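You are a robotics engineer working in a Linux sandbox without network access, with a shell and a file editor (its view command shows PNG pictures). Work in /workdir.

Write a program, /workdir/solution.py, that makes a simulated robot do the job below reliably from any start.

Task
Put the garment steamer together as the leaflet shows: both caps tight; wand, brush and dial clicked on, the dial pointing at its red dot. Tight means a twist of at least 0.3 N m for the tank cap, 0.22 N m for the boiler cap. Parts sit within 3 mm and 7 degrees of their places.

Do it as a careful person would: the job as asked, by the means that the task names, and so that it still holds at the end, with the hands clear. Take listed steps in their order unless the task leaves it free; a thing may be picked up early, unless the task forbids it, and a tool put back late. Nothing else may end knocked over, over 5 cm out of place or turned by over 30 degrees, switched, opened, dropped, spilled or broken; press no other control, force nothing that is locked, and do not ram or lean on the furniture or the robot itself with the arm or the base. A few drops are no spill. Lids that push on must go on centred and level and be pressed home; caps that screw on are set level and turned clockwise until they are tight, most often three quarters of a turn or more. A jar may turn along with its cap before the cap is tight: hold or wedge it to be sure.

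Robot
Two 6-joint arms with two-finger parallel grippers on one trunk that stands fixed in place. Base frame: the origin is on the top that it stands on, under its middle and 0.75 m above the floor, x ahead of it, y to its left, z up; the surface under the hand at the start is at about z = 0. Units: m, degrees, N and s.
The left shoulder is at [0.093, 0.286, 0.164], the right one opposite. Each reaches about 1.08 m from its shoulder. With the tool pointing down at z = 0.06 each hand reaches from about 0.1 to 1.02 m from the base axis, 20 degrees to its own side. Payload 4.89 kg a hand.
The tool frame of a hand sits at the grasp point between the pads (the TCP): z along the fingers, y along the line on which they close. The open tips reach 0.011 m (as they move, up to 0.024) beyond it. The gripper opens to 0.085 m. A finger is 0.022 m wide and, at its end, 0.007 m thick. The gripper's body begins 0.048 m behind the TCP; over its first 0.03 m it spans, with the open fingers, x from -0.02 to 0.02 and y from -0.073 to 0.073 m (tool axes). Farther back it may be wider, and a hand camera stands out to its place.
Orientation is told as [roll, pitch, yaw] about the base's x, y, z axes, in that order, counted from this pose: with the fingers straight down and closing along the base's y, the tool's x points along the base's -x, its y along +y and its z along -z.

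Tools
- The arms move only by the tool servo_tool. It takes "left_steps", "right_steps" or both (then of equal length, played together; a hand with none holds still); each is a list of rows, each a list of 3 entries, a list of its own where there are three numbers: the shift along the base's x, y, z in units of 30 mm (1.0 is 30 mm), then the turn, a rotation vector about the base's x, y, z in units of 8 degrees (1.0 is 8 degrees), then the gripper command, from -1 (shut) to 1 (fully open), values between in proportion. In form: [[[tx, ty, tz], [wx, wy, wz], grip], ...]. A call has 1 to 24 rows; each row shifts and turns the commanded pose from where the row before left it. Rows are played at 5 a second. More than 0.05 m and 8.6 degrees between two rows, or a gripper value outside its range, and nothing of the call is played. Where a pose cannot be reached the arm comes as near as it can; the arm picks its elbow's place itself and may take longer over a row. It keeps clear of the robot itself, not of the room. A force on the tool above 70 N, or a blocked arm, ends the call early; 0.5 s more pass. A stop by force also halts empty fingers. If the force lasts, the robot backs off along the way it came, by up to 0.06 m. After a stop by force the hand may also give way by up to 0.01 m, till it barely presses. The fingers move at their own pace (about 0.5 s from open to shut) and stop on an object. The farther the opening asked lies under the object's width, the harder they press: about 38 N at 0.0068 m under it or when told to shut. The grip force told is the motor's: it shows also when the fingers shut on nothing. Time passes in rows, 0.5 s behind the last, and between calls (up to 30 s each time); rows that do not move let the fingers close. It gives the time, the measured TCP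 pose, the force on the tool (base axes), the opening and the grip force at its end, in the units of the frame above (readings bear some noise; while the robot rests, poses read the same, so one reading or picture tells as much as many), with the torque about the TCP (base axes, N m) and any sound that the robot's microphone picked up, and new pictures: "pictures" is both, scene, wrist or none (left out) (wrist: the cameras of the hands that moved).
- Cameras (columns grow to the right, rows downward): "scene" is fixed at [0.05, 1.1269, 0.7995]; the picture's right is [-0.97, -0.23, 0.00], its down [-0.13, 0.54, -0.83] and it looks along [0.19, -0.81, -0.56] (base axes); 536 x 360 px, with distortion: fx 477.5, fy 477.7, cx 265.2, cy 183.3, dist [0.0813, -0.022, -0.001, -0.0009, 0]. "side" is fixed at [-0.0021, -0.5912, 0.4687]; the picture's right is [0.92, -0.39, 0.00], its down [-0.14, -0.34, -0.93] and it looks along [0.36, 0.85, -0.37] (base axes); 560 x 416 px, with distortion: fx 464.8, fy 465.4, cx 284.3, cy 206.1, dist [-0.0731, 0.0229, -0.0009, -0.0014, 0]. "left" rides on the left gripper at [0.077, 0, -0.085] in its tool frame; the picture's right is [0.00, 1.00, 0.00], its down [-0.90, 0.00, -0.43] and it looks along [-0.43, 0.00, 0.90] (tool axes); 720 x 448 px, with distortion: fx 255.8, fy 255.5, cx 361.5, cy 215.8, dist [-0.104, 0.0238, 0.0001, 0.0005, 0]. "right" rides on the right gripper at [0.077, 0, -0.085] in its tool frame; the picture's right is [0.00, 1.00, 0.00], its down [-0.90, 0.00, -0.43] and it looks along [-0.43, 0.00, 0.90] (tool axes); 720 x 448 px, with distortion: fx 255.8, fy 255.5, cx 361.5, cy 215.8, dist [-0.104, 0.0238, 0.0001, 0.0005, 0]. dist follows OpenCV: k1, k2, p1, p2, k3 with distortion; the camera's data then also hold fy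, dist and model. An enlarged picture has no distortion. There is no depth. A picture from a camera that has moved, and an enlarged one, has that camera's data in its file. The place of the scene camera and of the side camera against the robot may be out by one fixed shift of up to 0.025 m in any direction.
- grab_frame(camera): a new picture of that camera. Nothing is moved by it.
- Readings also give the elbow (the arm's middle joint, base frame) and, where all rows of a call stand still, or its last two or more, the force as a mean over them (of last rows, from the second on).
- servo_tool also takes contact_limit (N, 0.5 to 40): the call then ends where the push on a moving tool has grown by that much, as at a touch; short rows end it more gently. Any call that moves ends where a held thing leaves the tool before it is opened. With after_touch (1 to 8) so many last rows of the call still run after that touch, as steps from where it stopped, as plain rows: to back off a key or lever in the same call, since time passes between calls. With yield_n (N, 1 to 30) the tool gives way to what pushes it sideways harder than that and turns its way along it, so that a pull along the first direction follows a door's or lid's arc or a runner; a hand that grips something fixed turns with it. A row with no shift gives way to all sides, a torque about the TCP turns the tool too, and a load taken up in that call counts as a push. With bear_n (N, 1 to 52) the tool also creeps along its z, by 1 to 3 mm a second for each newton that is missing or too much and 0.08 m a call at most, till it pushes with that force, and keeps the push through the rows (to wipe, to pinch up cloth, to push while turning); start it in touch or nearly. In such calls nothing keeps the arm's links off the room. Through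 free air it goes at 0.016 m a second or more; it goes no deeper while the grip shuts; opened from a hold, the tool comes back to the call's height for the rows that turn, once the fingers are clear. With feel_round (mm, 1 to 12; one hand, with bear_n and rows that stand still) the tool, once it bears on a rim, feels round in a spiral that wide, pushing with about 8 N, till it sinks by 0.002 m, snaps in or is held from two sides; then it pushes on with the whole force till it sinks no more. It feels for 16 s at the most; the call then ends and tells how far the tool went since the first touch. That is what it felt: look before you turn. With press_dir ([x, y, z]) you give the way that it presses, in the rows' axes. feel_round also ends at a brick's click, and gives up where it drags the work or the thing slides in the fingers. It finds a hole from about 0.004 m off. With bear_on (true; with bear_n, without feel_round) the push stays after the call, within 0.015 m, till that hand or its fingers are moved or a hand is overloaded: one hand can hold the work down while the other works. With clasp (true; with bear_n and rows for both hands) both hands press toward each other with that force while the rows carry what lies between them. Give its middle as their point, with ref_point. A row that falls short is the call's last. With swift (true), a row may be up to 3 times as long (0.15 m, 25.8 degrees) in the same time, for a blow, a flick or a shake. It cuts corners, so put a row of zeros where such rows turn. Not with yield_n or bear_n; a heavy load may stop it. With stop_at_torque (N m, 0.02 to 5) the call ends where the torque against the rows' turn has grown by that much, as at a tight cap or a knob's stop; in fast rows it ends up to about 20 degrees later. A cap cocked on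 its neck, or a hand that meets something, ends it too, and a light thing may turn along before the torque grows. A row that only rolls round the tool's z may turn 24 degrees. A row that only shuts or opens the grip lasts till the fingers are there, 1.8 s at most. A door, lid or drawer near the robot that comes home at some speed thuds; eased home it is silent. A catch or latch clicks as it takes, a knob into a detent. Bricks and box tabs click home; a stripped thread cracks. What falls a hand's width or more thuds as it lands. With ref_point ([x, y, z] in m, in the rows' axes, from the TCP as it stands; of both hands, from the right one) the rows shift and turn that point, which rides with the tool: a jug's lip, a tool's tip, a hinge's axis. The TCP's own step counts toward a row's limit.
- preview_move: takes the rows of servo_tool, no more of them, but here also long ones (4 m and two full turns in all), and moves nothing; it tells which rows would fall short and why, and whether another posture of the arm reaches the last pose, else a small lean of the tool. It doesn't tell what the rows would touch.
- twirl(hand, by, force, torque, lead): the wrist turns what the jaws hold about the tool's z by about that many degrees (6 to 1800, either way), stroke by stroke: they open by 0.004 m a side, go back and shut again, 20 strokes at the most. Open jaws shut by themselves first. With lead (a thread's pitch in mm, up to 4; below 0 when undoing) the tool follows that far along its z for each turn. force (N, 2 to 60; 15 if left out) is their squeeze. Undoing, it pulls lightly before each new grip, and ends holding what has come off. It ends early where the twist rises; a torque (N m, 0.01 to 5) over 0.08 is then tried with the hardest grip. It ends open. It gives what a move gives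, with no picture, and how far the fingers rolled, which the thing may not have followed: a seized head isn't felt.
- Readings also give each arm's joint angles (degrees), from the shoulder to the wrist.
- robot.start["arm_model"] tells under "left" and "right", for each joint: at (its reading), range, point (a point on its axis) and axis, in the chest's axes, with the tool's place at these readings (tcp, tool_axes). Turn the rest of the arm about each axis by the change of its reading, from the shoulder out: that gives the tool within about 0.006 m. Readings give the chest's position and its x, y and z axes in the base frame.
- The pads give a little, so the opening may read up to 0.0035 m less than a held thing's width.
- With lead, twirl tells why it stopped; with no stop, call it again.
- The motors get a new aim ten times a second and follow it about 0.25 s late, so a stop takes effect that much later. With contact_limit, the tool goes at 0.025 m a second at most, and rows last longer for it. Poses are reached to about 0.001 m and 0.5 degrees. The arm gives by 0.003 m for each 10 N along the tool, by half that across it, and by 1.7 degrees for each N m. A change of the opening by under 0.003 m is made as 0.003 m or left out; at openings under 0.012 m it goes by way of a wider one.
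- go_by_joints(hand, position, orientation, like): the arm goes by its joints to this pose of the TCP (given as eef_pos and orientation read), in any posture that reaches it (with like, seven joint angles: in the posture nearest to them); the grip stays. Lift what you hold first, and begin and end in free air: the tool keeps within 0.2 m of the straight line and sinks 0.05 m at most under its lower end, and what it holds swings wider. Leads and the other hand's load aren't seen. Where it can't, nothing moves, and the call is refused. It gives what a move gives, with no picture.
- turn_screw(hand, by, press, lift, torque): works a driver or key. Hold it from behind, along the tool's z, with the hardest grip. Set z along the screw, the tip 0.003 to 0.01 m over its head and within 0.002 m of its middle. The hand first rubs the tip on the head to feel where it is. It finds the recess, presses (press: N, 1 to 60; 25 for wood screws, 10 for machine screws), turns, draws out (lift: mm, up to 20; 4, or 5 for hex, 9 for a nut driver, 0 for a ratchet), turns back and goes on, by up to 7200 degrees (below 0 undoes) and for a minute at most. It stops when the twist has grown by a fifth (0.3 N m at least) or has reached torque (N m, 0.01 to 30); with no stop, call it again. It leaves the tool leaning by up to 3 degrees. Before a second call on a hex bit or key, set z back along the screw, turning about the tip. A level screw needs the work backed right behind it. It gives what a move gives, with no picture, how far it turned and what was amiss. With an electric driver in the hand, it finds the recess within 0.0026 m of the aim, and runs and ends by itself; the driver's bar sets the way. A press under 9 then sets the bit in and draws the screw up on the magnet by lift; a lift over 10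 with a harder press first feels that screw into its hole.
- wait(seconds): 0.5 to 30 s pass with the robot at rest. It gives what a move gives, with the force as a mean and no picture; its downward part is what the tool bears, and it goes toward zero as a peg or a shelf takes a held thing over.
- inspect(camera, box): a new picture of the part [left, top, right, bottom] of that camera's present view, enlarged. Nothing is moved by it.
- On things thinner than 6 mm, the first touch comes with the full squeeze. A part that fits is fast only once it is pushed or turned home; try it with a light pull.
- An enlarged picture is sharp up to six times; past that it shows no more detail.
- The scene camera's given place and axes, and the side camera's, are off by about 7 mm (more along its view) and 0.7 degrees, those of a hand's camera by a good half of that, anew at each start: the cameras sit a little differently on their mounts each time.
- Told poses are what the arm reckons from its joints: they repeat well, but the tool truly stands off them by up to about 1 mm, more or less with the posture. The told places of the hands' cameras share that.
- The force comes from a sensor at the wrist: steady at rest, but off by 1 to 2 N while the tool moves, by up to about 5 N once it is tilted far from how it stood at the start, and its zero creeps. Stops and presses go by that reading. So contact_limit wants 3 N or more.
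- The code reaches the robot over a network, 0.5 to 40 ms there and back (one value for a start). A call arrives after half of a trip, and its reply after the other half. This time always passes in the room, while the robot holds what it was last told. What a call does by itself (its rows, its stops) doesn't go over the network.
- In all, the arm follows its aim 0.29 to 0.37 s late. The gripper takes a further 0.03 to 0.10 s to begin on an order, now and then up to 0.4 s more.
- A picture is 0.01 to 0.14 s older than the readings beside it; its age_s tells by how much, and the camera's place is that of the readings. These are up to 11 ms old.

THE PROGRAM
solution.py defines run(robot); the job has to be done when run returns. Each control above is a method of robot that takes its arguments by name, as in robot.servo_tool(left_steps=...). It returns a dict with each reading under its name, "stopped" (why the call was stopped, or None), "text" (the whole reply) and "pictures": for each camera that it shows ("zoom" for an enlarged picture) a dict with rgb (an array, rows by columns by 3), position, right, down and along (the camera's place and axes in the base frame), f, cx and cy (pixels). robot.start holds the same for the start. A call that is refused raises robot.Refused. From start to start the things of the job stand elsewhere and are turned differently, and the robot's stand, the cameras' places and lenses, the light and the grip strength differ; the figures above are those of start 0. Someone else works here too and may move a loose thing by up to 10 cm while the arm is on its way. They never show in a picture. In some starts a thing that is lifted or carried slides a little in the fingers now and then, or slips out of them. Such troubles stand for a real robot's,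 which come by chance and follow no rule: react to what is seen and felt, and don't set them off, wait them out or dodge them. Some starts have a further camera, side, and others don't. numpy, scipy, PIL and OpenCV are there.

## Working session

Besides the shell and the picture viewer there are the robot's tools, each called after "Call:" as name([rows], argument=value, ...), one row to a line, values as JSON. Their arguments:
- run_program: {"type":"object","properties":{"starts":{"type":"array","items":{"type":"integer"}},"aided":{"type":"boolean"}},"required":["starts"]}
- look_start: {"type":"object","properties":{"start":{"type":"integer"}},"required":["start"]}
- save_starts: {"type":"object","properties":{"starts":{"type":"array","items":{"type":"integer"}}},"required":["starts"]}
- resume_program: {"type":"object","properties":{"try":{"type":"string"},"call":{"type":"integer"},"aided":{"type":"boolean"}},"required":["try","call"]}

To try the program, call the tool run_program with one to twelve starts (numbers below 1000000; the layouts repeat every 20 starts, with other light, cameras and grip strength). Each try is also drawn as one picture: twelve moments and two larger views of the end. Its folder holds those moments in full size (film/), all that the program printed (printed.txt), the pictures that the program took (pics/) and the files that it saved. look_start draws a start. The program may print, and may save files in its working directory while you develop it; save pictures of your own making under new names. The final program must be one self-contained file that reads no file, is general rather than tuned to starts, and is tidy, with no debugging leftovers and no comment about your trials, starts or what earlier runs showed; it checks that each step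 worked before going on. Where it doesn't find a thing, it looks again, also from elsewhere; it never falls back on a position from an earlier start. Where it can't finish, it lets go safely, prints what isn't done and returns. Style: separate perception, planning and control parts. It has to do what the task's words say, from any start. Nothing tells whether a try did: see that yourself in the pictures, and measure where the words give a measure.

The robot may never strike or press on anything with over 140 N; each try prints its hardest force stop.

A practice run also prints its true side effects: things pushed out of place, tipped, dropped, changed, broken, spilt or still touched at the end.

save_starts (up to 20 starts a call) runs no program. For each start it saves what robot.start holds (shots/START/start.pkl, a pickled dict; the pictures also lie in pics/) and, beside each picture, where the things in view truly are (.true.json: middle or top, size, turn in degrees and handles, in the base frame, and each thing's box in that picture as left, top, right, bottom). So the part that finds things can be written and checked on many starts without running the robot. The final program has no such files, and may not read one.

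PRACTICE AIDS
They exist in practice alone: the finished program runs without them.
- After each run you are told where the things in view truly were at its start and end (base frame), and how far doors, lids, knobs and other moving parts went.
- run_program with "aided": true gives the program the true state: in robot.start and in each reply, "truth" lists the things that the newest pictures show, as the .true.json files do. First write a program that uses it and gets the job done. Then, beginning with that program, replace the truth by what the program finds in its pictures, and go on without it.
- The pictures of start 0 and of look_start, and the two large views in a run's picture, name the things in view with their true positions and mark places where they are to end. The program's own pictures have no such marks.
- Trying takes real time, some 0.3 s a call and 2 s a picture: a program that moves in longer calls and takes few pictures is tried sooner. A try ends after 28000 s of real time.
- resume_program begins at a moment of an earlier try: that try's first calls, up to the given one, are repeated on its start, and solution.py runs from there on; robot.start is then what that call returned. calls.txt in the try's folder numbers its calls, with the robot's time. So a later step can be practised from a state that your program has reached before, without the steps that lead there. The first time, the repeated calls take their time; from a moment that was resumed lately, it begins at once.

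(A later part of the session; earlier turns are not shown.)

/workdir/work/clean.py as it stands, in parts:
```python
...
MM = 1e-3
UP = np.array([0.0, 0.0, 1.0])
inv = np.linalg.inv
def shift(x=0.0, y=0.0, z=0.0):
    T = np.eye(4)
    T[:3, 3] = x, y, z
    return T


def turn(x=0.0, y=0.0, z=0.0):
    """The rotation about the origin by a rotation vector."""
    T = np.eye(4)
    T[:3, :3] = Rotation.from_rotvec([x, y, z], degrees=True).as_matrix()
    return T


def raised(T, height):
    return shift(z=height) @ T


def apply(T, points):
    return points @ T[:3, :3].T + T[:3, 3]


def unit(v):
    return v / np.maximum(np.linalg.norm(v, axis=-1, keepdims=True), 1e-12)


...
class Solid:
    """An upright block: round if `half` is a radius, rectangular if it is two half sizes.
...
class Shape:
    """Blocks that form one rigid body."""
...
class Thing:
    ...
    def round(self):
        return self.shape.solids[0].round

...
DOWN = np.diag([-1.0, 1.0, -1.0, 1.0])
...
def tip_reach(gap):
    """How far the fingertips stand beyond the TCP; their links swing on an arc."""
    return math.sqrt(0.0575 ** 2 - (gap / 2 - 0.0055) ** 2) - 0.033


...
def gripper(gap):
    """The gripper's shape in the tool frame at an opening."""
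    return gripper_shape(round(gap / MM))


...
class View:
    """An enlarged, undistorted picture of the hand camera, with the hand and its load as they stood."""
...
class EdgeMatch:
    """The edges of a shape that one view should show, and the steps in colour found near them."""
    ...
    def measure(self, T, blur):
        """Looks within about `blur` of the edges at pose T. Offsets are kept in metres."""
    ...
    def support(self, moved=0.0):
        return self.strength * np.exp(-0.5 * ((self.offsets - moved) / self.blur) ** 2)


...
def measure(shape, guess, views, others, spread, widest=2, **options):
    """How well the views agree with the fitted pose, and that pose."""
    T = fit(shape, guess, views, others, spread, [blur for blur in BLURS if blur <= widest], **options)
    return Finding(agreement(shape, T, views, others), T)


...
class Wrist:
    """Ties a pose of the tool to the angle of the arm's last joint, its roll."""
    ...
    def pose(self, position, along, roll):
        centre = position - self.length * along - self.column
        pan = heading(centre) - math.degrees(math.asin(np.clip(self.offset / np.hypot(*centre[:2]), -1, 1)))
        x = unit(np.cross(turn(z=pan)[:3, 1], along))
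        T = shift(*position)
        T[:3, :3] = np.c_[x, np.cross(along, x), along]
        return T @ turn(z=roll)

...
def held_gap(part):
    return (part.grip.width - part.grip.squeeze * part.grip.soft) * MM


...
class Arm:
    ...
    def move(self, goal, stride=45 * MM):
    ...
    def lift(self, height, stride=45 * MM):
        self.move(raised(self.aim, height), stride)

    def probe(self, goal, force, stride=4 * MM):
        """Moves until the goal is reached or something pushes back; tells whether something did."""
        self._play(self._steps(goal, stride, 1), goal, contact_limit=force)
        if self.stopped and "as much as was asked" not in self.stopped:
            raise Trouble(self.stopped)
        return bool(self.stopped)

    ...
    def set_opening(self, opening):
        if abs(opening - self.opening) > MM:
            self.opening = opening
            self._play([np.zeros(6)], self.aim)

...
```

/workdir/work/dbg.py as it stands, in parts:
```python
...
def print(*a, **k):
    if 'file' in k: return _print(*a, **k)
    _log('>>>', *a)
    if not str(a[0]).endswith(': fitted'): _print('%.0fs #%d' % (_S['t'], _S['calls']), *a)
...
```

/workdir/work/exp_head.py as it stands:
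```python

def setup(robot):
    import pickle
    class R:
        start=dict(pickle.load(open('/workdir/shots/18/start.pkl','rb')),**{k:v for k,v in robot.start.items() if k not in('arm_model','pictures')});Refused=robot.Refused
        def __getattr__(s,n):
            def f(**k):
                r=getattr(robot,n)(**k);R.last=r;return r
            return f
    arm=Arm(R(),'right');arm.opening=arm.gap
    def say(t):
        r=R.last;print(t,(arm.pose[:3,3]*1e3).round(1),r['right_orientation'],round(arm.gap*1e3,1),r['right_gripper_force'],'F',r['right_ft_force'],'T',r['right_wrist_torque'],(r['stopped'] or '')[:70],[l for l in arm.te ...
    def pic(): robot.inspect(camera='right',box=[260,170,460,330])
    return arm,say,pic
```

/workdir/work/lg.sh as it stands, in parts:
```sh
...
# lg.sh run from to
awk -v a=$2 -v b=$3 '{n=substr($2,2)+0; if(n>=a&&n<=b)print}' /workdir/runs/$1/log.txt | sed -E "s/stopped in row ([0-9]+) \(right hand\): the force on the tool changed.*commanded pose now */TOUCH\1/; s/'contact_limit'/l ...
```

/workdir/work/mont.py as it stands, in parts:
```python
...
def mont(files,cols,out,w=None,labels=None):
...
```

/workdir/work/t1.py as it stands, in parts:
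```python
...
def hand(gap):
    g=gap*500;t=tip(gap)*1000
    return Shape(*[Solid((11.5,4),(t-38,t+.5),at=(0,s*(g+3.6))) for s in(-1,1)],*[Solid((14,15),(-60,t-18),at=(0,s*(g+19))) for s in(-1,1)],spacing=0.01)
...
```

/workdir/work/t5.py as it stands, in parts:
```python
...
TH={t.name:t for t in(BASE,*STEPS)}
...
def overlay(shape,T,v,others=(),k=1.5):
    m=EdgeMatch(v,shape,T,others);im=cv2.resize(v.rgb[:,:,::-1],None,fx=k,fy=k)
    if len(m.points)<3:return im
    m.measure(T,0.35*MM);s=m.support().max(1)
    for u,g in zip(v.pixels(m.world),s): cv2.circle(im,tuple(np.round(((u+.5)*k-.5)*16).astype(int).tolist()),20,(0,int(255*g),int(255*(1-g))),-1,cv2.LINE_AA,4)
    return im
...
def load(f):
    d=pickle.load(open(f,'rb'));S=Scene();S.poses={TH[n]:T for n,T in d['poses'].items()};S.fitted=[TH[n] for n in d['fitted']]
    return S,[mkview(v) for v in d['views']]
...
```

View /workdir/work/m.png

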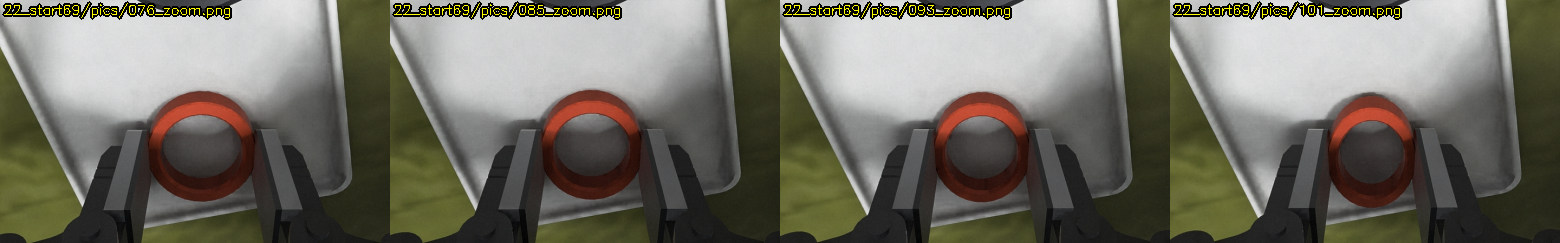

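```bash
cd /workdir; cat work/clean.py work/exp_head.py > solution.py; cat >> solution.py <<'EOF'
def run(robot):
    arm,say,pic=setup(robot)
    arm.opening=53*MM
    home=raised(arm.pose.copy(),1*MM)
    R=arm.robot
    for target in (31,26,21,16,0,31):
        arm.move(raised(home,0.02)); arm.move(raised(home,tip_reach(target*MM)-tip_reach(31*MM)),5*MM)
        arm.set_opening(target*MM); out=[]
        def n(): out.append('%.1f/%.1f'%(arm.gap*1e3,R.last['right_gripper_force']))
        n(); arm.probe(raised(arm.aim,0.02),10,5*MM); n()
        for k in range(3):
            arm.lift(0.04,30*MM); n(); arm.lift(-0.04,30*MM); n()
        pic()
        print(target,out)
        arm.probe(home,4); arm.set_opening(53*MM)
EOF
```

```text
(no output)
```

Call:
resume_program(try="021_start69", call=59)

```text
start 69: the program ran to its end; ended at 182 s after 78 calls; force stops 0; side effects: none; picture: runs/023_start69/film.png
truly, at the start (base frame, m): steamer base middle [0.309, 0.113, 0.036], turned 19.0 degrees; limescale trap middle [0.245, 0.328, 0.032], turned -90.0 degrees; seal ring middle [0.224, -0.091, 0.008], turned -91.0 degrees; water tank middle [0.415, 0.3, 0.045], turned -90.0 degrees; filter cartridge middle [0.33, 0.326, 0.039], turned -90.0 degrees; boiler cap middle [0.301, -0.109, 0.022], turned 5.0 degrees; steam dial middle [0.211, 0.282, 0.012], turned -140.0 degrees; tank cap middle [0.285, 0.28, 0.02], turned -90.0 degrees; steam wand middle [0.432, -0.095, 0.072], turned -91.0 degrees; fabric brush middle [0.364, -0.094, 0.013], turned -91.0 degrees; front flap middle [0.57, 0.533, 0.295], turned to 0.0 degrees (shut 0.0, open 90.0); front flap middle [0.572, 0.537, 0.211], turned to 0.0 degrees (shut 0.0, open 90.0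); front flap middle [0.575, 0.523, 0.379], turned to 0.0 degrees (shut 0.0, open 90.0); steamer leaflet middle [0.69, 0.108, 0.3], turned -90.0 degrees; front flap middle [0.569, 0.506, 0.462], turned to 0.0 degrees (shut 0.0, open 90.0); front flap middle [0.578, 0.54, 0.127], turned to 0.0 degrees (shut 0.0, open 90.0)
truly, at the end (base frame, m): steamer base middle [0.309, 0.113, 0.036], turned 19.0 degrees; limescale trap middle [0.316, 0.138, 0.06], turned -101.0 degrees; seal ring middle [0.224, -0.092, 0.008], turned -90.0 degrees; water tank middle [0.415, 0.3, 0.045], turned -90.0 degrees; filter cartridge middle [0.33, 0.326, 0.039], turned -90.0 degrees; boiler cap middle [0.301, -0.109, 0.022], turned 5.0 degrees; steam dial middle [0.211, 0.282, 0.012], turned -140.0 degrees; tank cap middle [0.285, 0.28, 0.02], turned -90.0 degrees; steam wand middle [0.432, -0.095, 0.072], turned -91.0 degrees; fabric brush middle [0.364, -0.094, 0.013], turned -91.0 degrees; wand tray middle [0.332, -0.093, 0.011], turned -91.0 degrees; bagged black top middle [0.307, -0.334, 0.014], turned -92.0 degrees; bagged grey top middle [0.279, -0.341, 0.033], turned -91.0 degrees; bagged light blue top middle [0.279, -0.372, 0.048], turned -88.0 degrees; bagged rainbow top middle [0.335, -0.412, 0.065], turned -93.0 degrees; bagged orange sweatshirt middle [0.536, -0.33, 0.025], turned -93.0 degrees
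truly, parts that move: front flap turns from 0 (shut) to 90 (open) degrees: 0 at the start, 0 to 0 on the way, 0 at the end; front flap turns from 0 (shut) to 90 (open) degrees: 0 at the start, 0 to 0 on the way, 0 at the end; front flap turns from 0 (shut) to 90 (open) degrees: 0 at the start, 0 to 0 on the way, 0 at the end; front flap turns from 0 (shut) to 90 (open) degrees: 0 at the start, 0 to 0 on the way, 0 at the end; front flap turns from 0 (shut) to 90 (open) degrees: 0 at the start, 0 to 0 on the way, 0 at the end
31 ['32.5/1.2', '31.5/0.1', '31.5/0.1', '31.5/0.1', '31.5/0.0', '31.5/0.0', '31.5/0.1', '31.5/0.1']
26 ['26.2/3.2', '26.2/3.3', '26.2/3.1', '26.2/3.0', '26.2/3.0', '26.2/3.2', '26.2/2.8', '26.2/3.3']
21 ['22.4/7.5', '22.4/7.2', '22.4/6.9', '22.4/7.8', '22.4/6.9', '22.4/6.7', '22.4/7.6', '22.4/6.8']
16 ['19.9/22.0', '19.9/22.4', '19.9/22.5', '19.9/22.8', '19.9/22.3', '19.9/22.5', '19.9/21.8', '19.9/22.6']
0 ['19.2/43.2', '19.2/42.7', '19.2/43.0', '19.2/43.1', '19.2/42.6', '19.2/42.7', '19.2/42.6', '19.2/43.1']
31 ['31.8/2.7', '31.1/0.0', '31.1/0.1', '31.1/0.1', '31.1/0.0', '31.1/0.0', '31.1/0.1', '31.1/0.0']
```

```bash
cd /workdir; for s in 60 63; do awk '/load seal ring/{c++} c>=2&&n<9{n++;print}' runs/021_start$s/log.txt | sed -E "s/stopped in row ([0-9]+) \(right hand\): the force on the tool changed.*commanded pose now */TOUCH\1/" | cut -c1-200 | tail -n +3; done; cat > work/t6.py <<'EOF'
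# fit model dimensions on pickled confirm views
import sys,glob,re
sys.argv=sys.argv[:1]
exec(open('/workdir/work/t5.py').read().split("if __name__")[0])
def cases(name,runs):
    for r in runs:
        for l in open(f'/workdir/runs/{r}/log.txt'):
            m=re.search(r'confirm %s True \((\S+) (\S+) (\S+) yaw (\S+) tilt \S+\) \[(.*?)\] o(\d+)'%name,l)
            if m and ',' in m[5]:
                S,V=load(f'/workdir/runs/{r}/c{int(m[6]):03d}.pkl'); yield S,V,shift(*[float(m[k])*MM for k in(1,2,3)])@turn(z=float(m[4]))
def profile(name,T,V,loops):
    out=[]
    for r,z in loops:
        best=[]
        for v in V:
            row=[]
            for dr in np.arange(-3,3.1,.25):
                sh=Shape(Solid(r+dr,(z,z))); m=EdgeMatch(v,sh,T,[]); 
                near=(m.points[:,:2]@unit(apply(inv(T),v.eye)[:2]))>0.5*r*MM
                m.measure(T,0.2*MM); row.append(m.support().max(1)[near].mean() if near.any() else 0)
            best.append(row)
        out.append(best)
    return np.array(out)
if __name__=='__main__':
    runs=['021_start%d'%s for s in range(60,69)]
    ims=[]
    for name in ('boiler cap','tank cap','dial'):
        C=list(cases(name,runs))
        for S,V,T in C[:1]:
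            v=V[-1];ims.append(cv2.resize(v.rgb[:,:,::-1],None,fx=1.5,fy=1.5).astype(np.float32)**.6*9.2);ims.append(overlay(TH[name].shape,T,v))
    mont.mont([np.clip(i,0,255).astype(np.uint8) for i in ims[0::2]+ims[1::2]],3,'/workdir/work/m.png',620)
EOF
python3 work/t6.py
```

```text
 111.5 #71     . servo 3 {'contact_limit': 5} [300.2, 71.4, 115.9] [-0.3, 0.0, -170.9] F [-0.2, -0.2, -0.4] Tz -0.01 gap 30.2 1.8 
 115.3 #72     . servo 15 {'contact_limit': 5} [300.4, 71.1, 73.4] [-0.2, 0.1, -170.9] F [-0.6, -0.5, 2.4] Tz -0.02 gap 42.1 44.9 
 116.5 #73     . servo 1  [300.3, 71.1, 72.2] [-0.2, 0.1, -170.9] F [-0.5, 0.5, -0.3] Tz 0.0 gap 52.9 0.1 
 117.7 #74     . servo 2  [300.2, 70.8, 93.4] [-0.2, 0.1, -170.9] F [-0.3, 0.2, -0.8] Tz -0.03 gap 52.9 0.1 
 117.7 #75 confirm base True (320.7 86.8 0.6 yaw 158.9 tilt 0.0) [0.78] o16 TRUE [0.32, 0.087, 0.036] yaw 159.0 tilt 0 z [0.0, 0.072] 
 117.7 #75 confirm seal ring True (300.0 71.0 49.4 yaw 158.9 tilt 0.0) [0.78] o17 TRUE [0.3, 0.071, 0.054] yaw -81.0 tilt 0 z [0.05, 0.058] [0.5, -1.2, 0.0]
 117.7 #75 >>> seal ring: fitted
 118.1 #71     . servo 3 {'contact_limit': 5} [208.0, 135.4, 115.9] [0.1, -0.2, -16.7] F [0.6, -0.3, -0.3] Tz 0.02 gap 31.2 1.6 
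 121.8 #72     . servo 15 {'contact_limit': 5} [208.0, 134.8, 73.7] [0.1, -0.2, -16.7] F [0.0, -0.9, 2.8] Tz 0.01 gap 41.6 37.0 
 122.9 #73     . servo 1  [207.7, 134.7, 72.6] [0.1, -0.2, -16.7] F [0.3, -0.8, -0.1] Tz 0.03 gap 53.6 0.0 
 124.0 #74     . servo 2  [207.6, 134.6, 93.6] [0.1, -0.2, -16.7] F [0.4, -0.3, -0.5] Tz 0.02 gap 53.6 0.2 
 124.0 #75 confirm base True (203.0 108.5 0.3 yaw 23.4 tilt 0.0) [0.83] o16 TRUE [0.204, 0.108, 0.036] yaw 23.0 tilt 0 z [0.0, 0.072] 
 124.0 #75 confirm seal ring True (207.7 134.8 49.1 yaw 23.4 tilt 0.0) [0.77] o17 TRUE [0.208, 0.135, 0.054] yaw -72.0 tilt 0 z [0.05, 0.058] [0.8, -1.2, 0.0]
 124.0 #75 >>> seal ring: fitted
```

View /workdir/work/m.png

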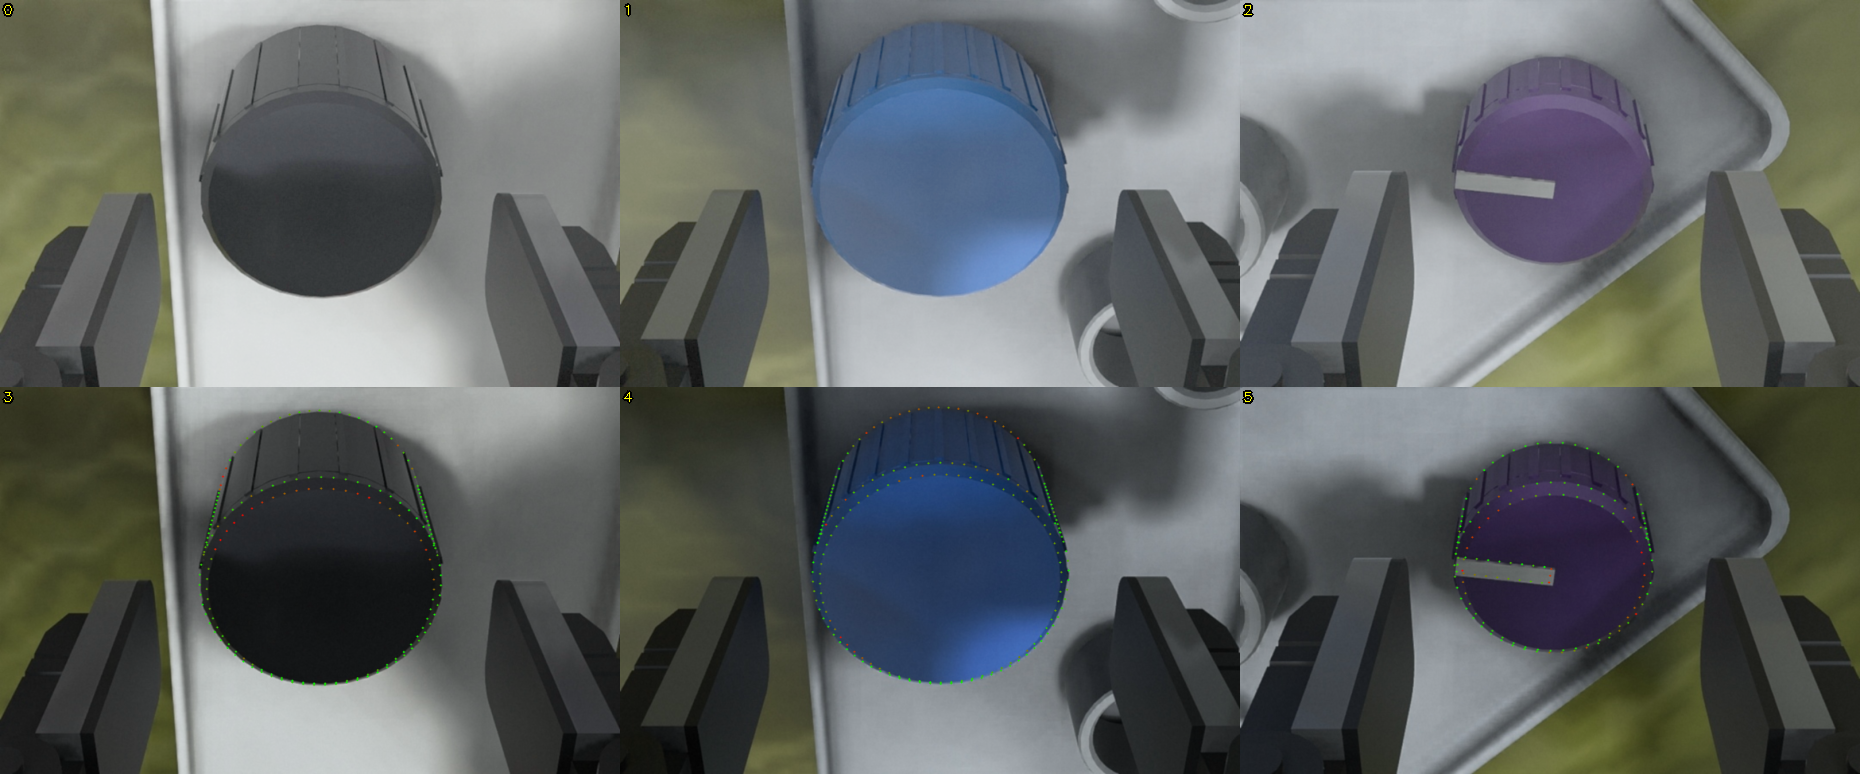

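```bash
cd /workdir; grep calibrate runs/021_start71/log.txt runs/021_start63/log.txt; grep -n "inspect" runs/021_start71/calls.txt | sed -n 24,32p | cut -c1-140; ls runs/021_start71/pics | grep png | sed -n 26,36p; cat runs/021_start71/pics/$(ls runs/021_start71/pics | grep 'zoom.json' | sed -n 30p)
```

```text
runs/021_start71/log.txt:  37.8 #27 calibrate (205.1 8.6 0.0 yaw 172.9 tilt 0.0) ([0.1, 4.8, 1.3], [-0.04, 0.03, -0.07])
runs/021_start63/log.txt:  37.4 #27 calibrate (202.7 108.3 0.0 yaw 23.4 tilt 0.0) ([5.0, 1.0, 6.1], [0.16, -0.55, -0.18])
74:74 112.1 s inspect
76:76 113.6 s inspect
79:79 121.0 s inspect
83:83 127.2 s inspect
89:89 136.5 s inspect
90:90 136.6 s inspect
93:93 139.4 s inspect
94:94 139.6 s inspect
99:99 147.5 s inspect
083_zoom.png
085_zoom.png
088_zoom.png
090_zoom.png
094_zoom.png
099_zoom.png
106_zoom.png
107_zoom.png
110_zoom.png
111_zoom.png
117_zoom.png
{"position": [0.1355, 0.0446, 0.2069], "right": [0.7338, 0.6795, -0.0013], "down": [0.6139, -0.6621, 0.4299], "along": [0.2912, -0.3162, -0.9029], "f": 722.2, "cx": 368.0, "cy": 110.9, "age_s": 0.032}
```

```bash
cd /workdir; grep -h calibrate runs/021_start*/log.txt | cut -c60-; cat > work/t7.py <<'EOF'
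import sys,glob,re,json
sys.argv=sys.argv[:1]
exec(open('/workdir/work/t5.py').read().split("if __name__")[0])
def loadviews(run):
    """yield (name, view, gap, line) for every load check of a run"""
    L=open(f'/workdir/runs/{run}/log.txt').read().split('\n')
    calls=[l.split() for l in open(f'/workdir/runs/{run}/calls.txt')]
    insp=[int(c[0]) for c in calls if c[-1]=='inspect']
    files=sorted(glob.glob(f'/workdir/runs/{run}/pics/*_zoom.png'))
    m=eval(re.search(r'calibrate \(.*?\) (\(.*\))','\n'.join(L))[1]); mount=shift(*np.array(m[0])*MM)@turn(*m[1])
    for l in L:
        s=re.search(r'\] *$|\[(\S+), (\S+), (\S+)\] \[(\S+), (\S+), (\S+)\] F .* gap (\S+)',l)
        if s and s[1]:
            tool=shift(*[float(s[k])*MM for k in(1,2,3)]);tool[:3,:3]=Rotation.from_euler('xyz',[float(s[k]) for k in(4,5,6)],degrees=True).as_matrix();tool=tool@DOWN;gap=float(s[7])*MM
        s=re.search(r'#(\d+) load (.*) (True|False)',l)
        if s:
            f=files[insp.index(int(s[1]))];j=json.load(open(f[:-4]+'.json'));j['rgb']=cv2.imread(f)[:,:,::-1].copy()
            yield s[2],View(j,mount,[(gripper(gap),tool)]),gap,l
def nominal(part,yaw=0): return inv(shift(*np.array(part.grip.tips)*MM+tip_reach(held_gap(part))*UP)@turn(z=yaw)@DOWN)
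if __name__=='__main__':
    ims=[]
    for run in ('021_start71','021_start63','021_start60'):
        for name,v,gap,l in loadviews(run):
            if name=='boiler cap':
                p=TH[name];tool=v.hand[0][1];T=tool@nominal(p)
                ims.append(overlay(p.shape,T,v))
                for sp in ((0.3,0.3,0,0,0,0),(2,.4,4,0,0,0),(2,.4,4,0,1,0),(2,.4,4,0,3,0)):
                  for w in (1,2):
                    f=measure(p.shape,T,[v],[],sp,w,axes=tool);e=inv(tool)@f.pose@inv(nominal(p))
                    print(run,sp,w,round(f.score,2),((inv(tool)@f.pose-nominal(p))[:3,3]*1e3).round(1),Rotation.from_matrix(e[:3,:3]).as_rotvec(degrees=True).round(1))
                break
    mont.mont([np.clip(i.astype(np.float32)**.6*9.2,0,255).astype(np.uint8) for i in ims],3,'/workdir/work/m.png',620)
EOF
python3 work/t7.py
```

```text
-1.8, 5.7, -3.1], [0.27, 0.07, 0.06])
2.0, 3.4, -1.9], [-0.33, 0.36, 0.06])
([-1.2, 0.8, -2.0], [0.08, 0.0, -0.26])
5.0, 1.0, 6.1], [0.16, -0.55, -0.18])
[1.8, 2.6, 0.0], [0.07, 0.21, 0.02])
([0.6, 3.3, -3.4], [-0.34, -0.25, 0.03])
[-0.4, 3.3, -0.5], [-0.34, 0.18, -0.11])
[-4.7, 1.5, -0.9], [-0.1, -0.07, -0.42])
.1, -0.6, -1.2], [0.12, -0.01, 0.46])
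-1.0, -5.3, -0.6], [0.03, -0.09, 0.32])
0.1, -0.7, -13.0], [0.09, 0.08, 0.17])
.1, 4.8, 1.3], [-0.04, 0.03, -0.07])
021_start71 (0.3, 0.3, 0, 0, 0, 0) 1 0.68 [-1.  -0.2  0. ] [0. 0. 0.]
021_start71 (0.3, 0.3, 0, 0, 0, 0) 2 0.68 [-1.  -0.2  0. ] [0. 0. 0.]
021_start71 (2, 0.4, 4, 0, 0, 0) 1 0.77 [-1.4 -0.3  0.2] [0. 0. 0.]
021_start71 (2, 0.4, 4, 0, 0, 0) 2 0.77 [-1.4 -0.3  0.2] [0. 0. 0.]
021_start71 (2, 0.4, 4, 0, 1, 0) 1 0.77 [-1.5 -0.3  0.2] [-0.  -0.1 -0. ]
021_start71 (2, 0.4, 4, 0, 1, 0) 2 0.77 [-1.5 -0.3  0.2] [ 0.  -0.1  0. ]
021_start71 (2, 0.4, 4, 0, 3, 0) 1 0.71 [-1.7 -0.2 -0.4] [ 0.  -3.3 -0. ]
021_start71 (2, 0.4, 4, 0, 3, 0) 2 0.71 [-1.7 -0.2 -0.4] [ 0.  -3.3  0. ]
021_start63 (0.3, 0.3, 0, 0, 0, 0) 1 0.73 [-0.8 -0.2 -0. ] [ 0. -0. -0.]
021_start63 (0.3, 0.3, 0, 0, 0, 0) 2 0.73 [-0.8 -0.2 -0. ] [ 0. -0. -0.]
021_start63 (2, 0.4, 4, 0, 0, 0) 1 0.79 [-1.2 -0.3  0.3] [ 0. -0. -0.]
021_start63 (2, 0.4, 4, 0, 0, 0) 2 0.79 [-1.2 -0.3  0.3] [ 0. -0. -0.]
021_start63 (2, 0.4, 4, 0, 1, 0) 1 0.79 [-1.1 -0.3  0.3] [ 0.   0.1 -0. ]
021_start63 (2, 0.4, 4, 0, 1, 0) 2 0.79 [-1.2 -0.3  0.3] [ 0.   0.1 -0. ]
021_start63 (2, 0.4, 4, 0, 3, 0) 1 0.71 [-1.4 -0.2  0. ] [ 0.  -2.1 -0. ]
021_start63 (2, 0.4, 4, 0, 3, 0) 2 0.71 [-1.4 -0.2 -0.1] [ 0. -3. -0.]
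021_start60 (0.3, 0.3, 0, 0, 0, 0) 1 0.65 [-0.1  0.2  0. ] [-0. -0.  0.]
021_start60 (0.3, 0.3, 0, 0, 0, 0) 2 0.65 [-0.1  0.2  0. ] [-0. -0.  0.]
021_start60 (2, 0.4, 4, 0, 0, 0) 1 0.75 [-0.8  0.3  1. ] [-0. -0.  0.]
021_start60 (2, 0.4, 4, 0, 0, 0) 2 0.75 [-0.8  0.4  1. ] [-0. -0.  0.]
021_start60 (2, 0.4, 4, 0, 1, 0) 1 0.75 [-0.8  0.3  1. ] [-0. -0.  0.]
021_start60 (2, 0.4, 4, 0, 1, 0) 2 0.75 [-0.9  0.3  1. ] [-0. -0. -0.]
021_start60 (2, 0.4, 4, 0, 3, 0) 1 0.75 [-0.9  0.3  1. ] [-0. -0.  0.]
021_start60 (2, 0.4, 4, 0, 3, 0) 2 0.75 [-0.9  0.3  1. ] [-0. -0.  0.]
```

View /workdir/work/m.png

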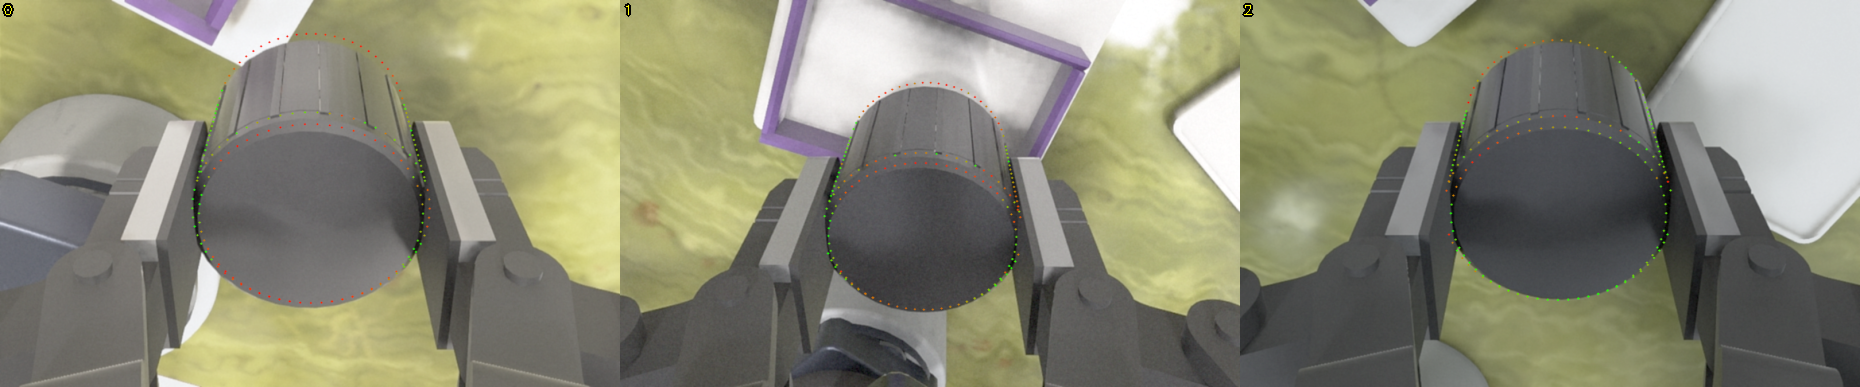

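```bash
cd /workdir; python3 - <<'EOF'
import pickle,numpy as np
np.set_printoptions(precision=3,suppress=True)
s=pickle.load(open('shots/0/start.pkl','rb'));m=s['arm_model']['right']
for k in m: print(k,np.array(m[k]).tolist())
exec(open('work/clean.py').read())
W=Wrist(s,'right');print(W.length,W.offset,W.column);print(W.pose(np.array(s['right_eef_pos']),-UP,0))
EOF
python3 -c "import sys;print(sys.version)"
```

```text
at [31.24, 10.8, 0.0, 88.67, 99.45, 89.99, 31.26]
range [[-170.0, 170.0], [-95.0, 112.0], [0.0, 0.0], [2.0, 164.0], [-66.0, 273.0], [-170.0, 170.0], [-175.0, 175.0]]
point [[0.06, -0.42, 0.0], [-0.0116, -0.302, 0.0], [-0.0116, -0.302, 0.0], [0.1244, -0.3727, 0.4175], [0.455, -0.1722, 0.3531], [0.3892, -0.0636, 0.3531], [0.4746, -0.0117, 0.253]]
axis [[0.0, 0.0, 1.0], [-0.5186, 0.855, 0.0], [0.0, 0.0, 0.0], [-0.5186, 0.855, 0.0], [0.5186, -0.855, 0.0], [-0.855, -0.5186, 0.0002], [-0.0002, 0.0, -1.0]]
slides [False, False, False, False, False, False, False]
tcp [0.4746, -0.0118, 0.111]
tool_axes [[-1.0, 0.0003, 0.0002], [0.0003, 1.0, 0.0], [-0.0002, 0.0, -1.0]]
0.24208292000000003 0.13397433115953758 [ 0.06 -0.42  0.  ]
[[-0.855 -0.519  0.     0.474]
 [-0.519  0.855  0.    -0.012]
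 [ 0.     0.    -1.     0.275]
 [ 0.     0.     0.     1.   ]]
3.13.15 (main, Aug  5 2026, 12:25:43) [GCC 15.3.0]
```

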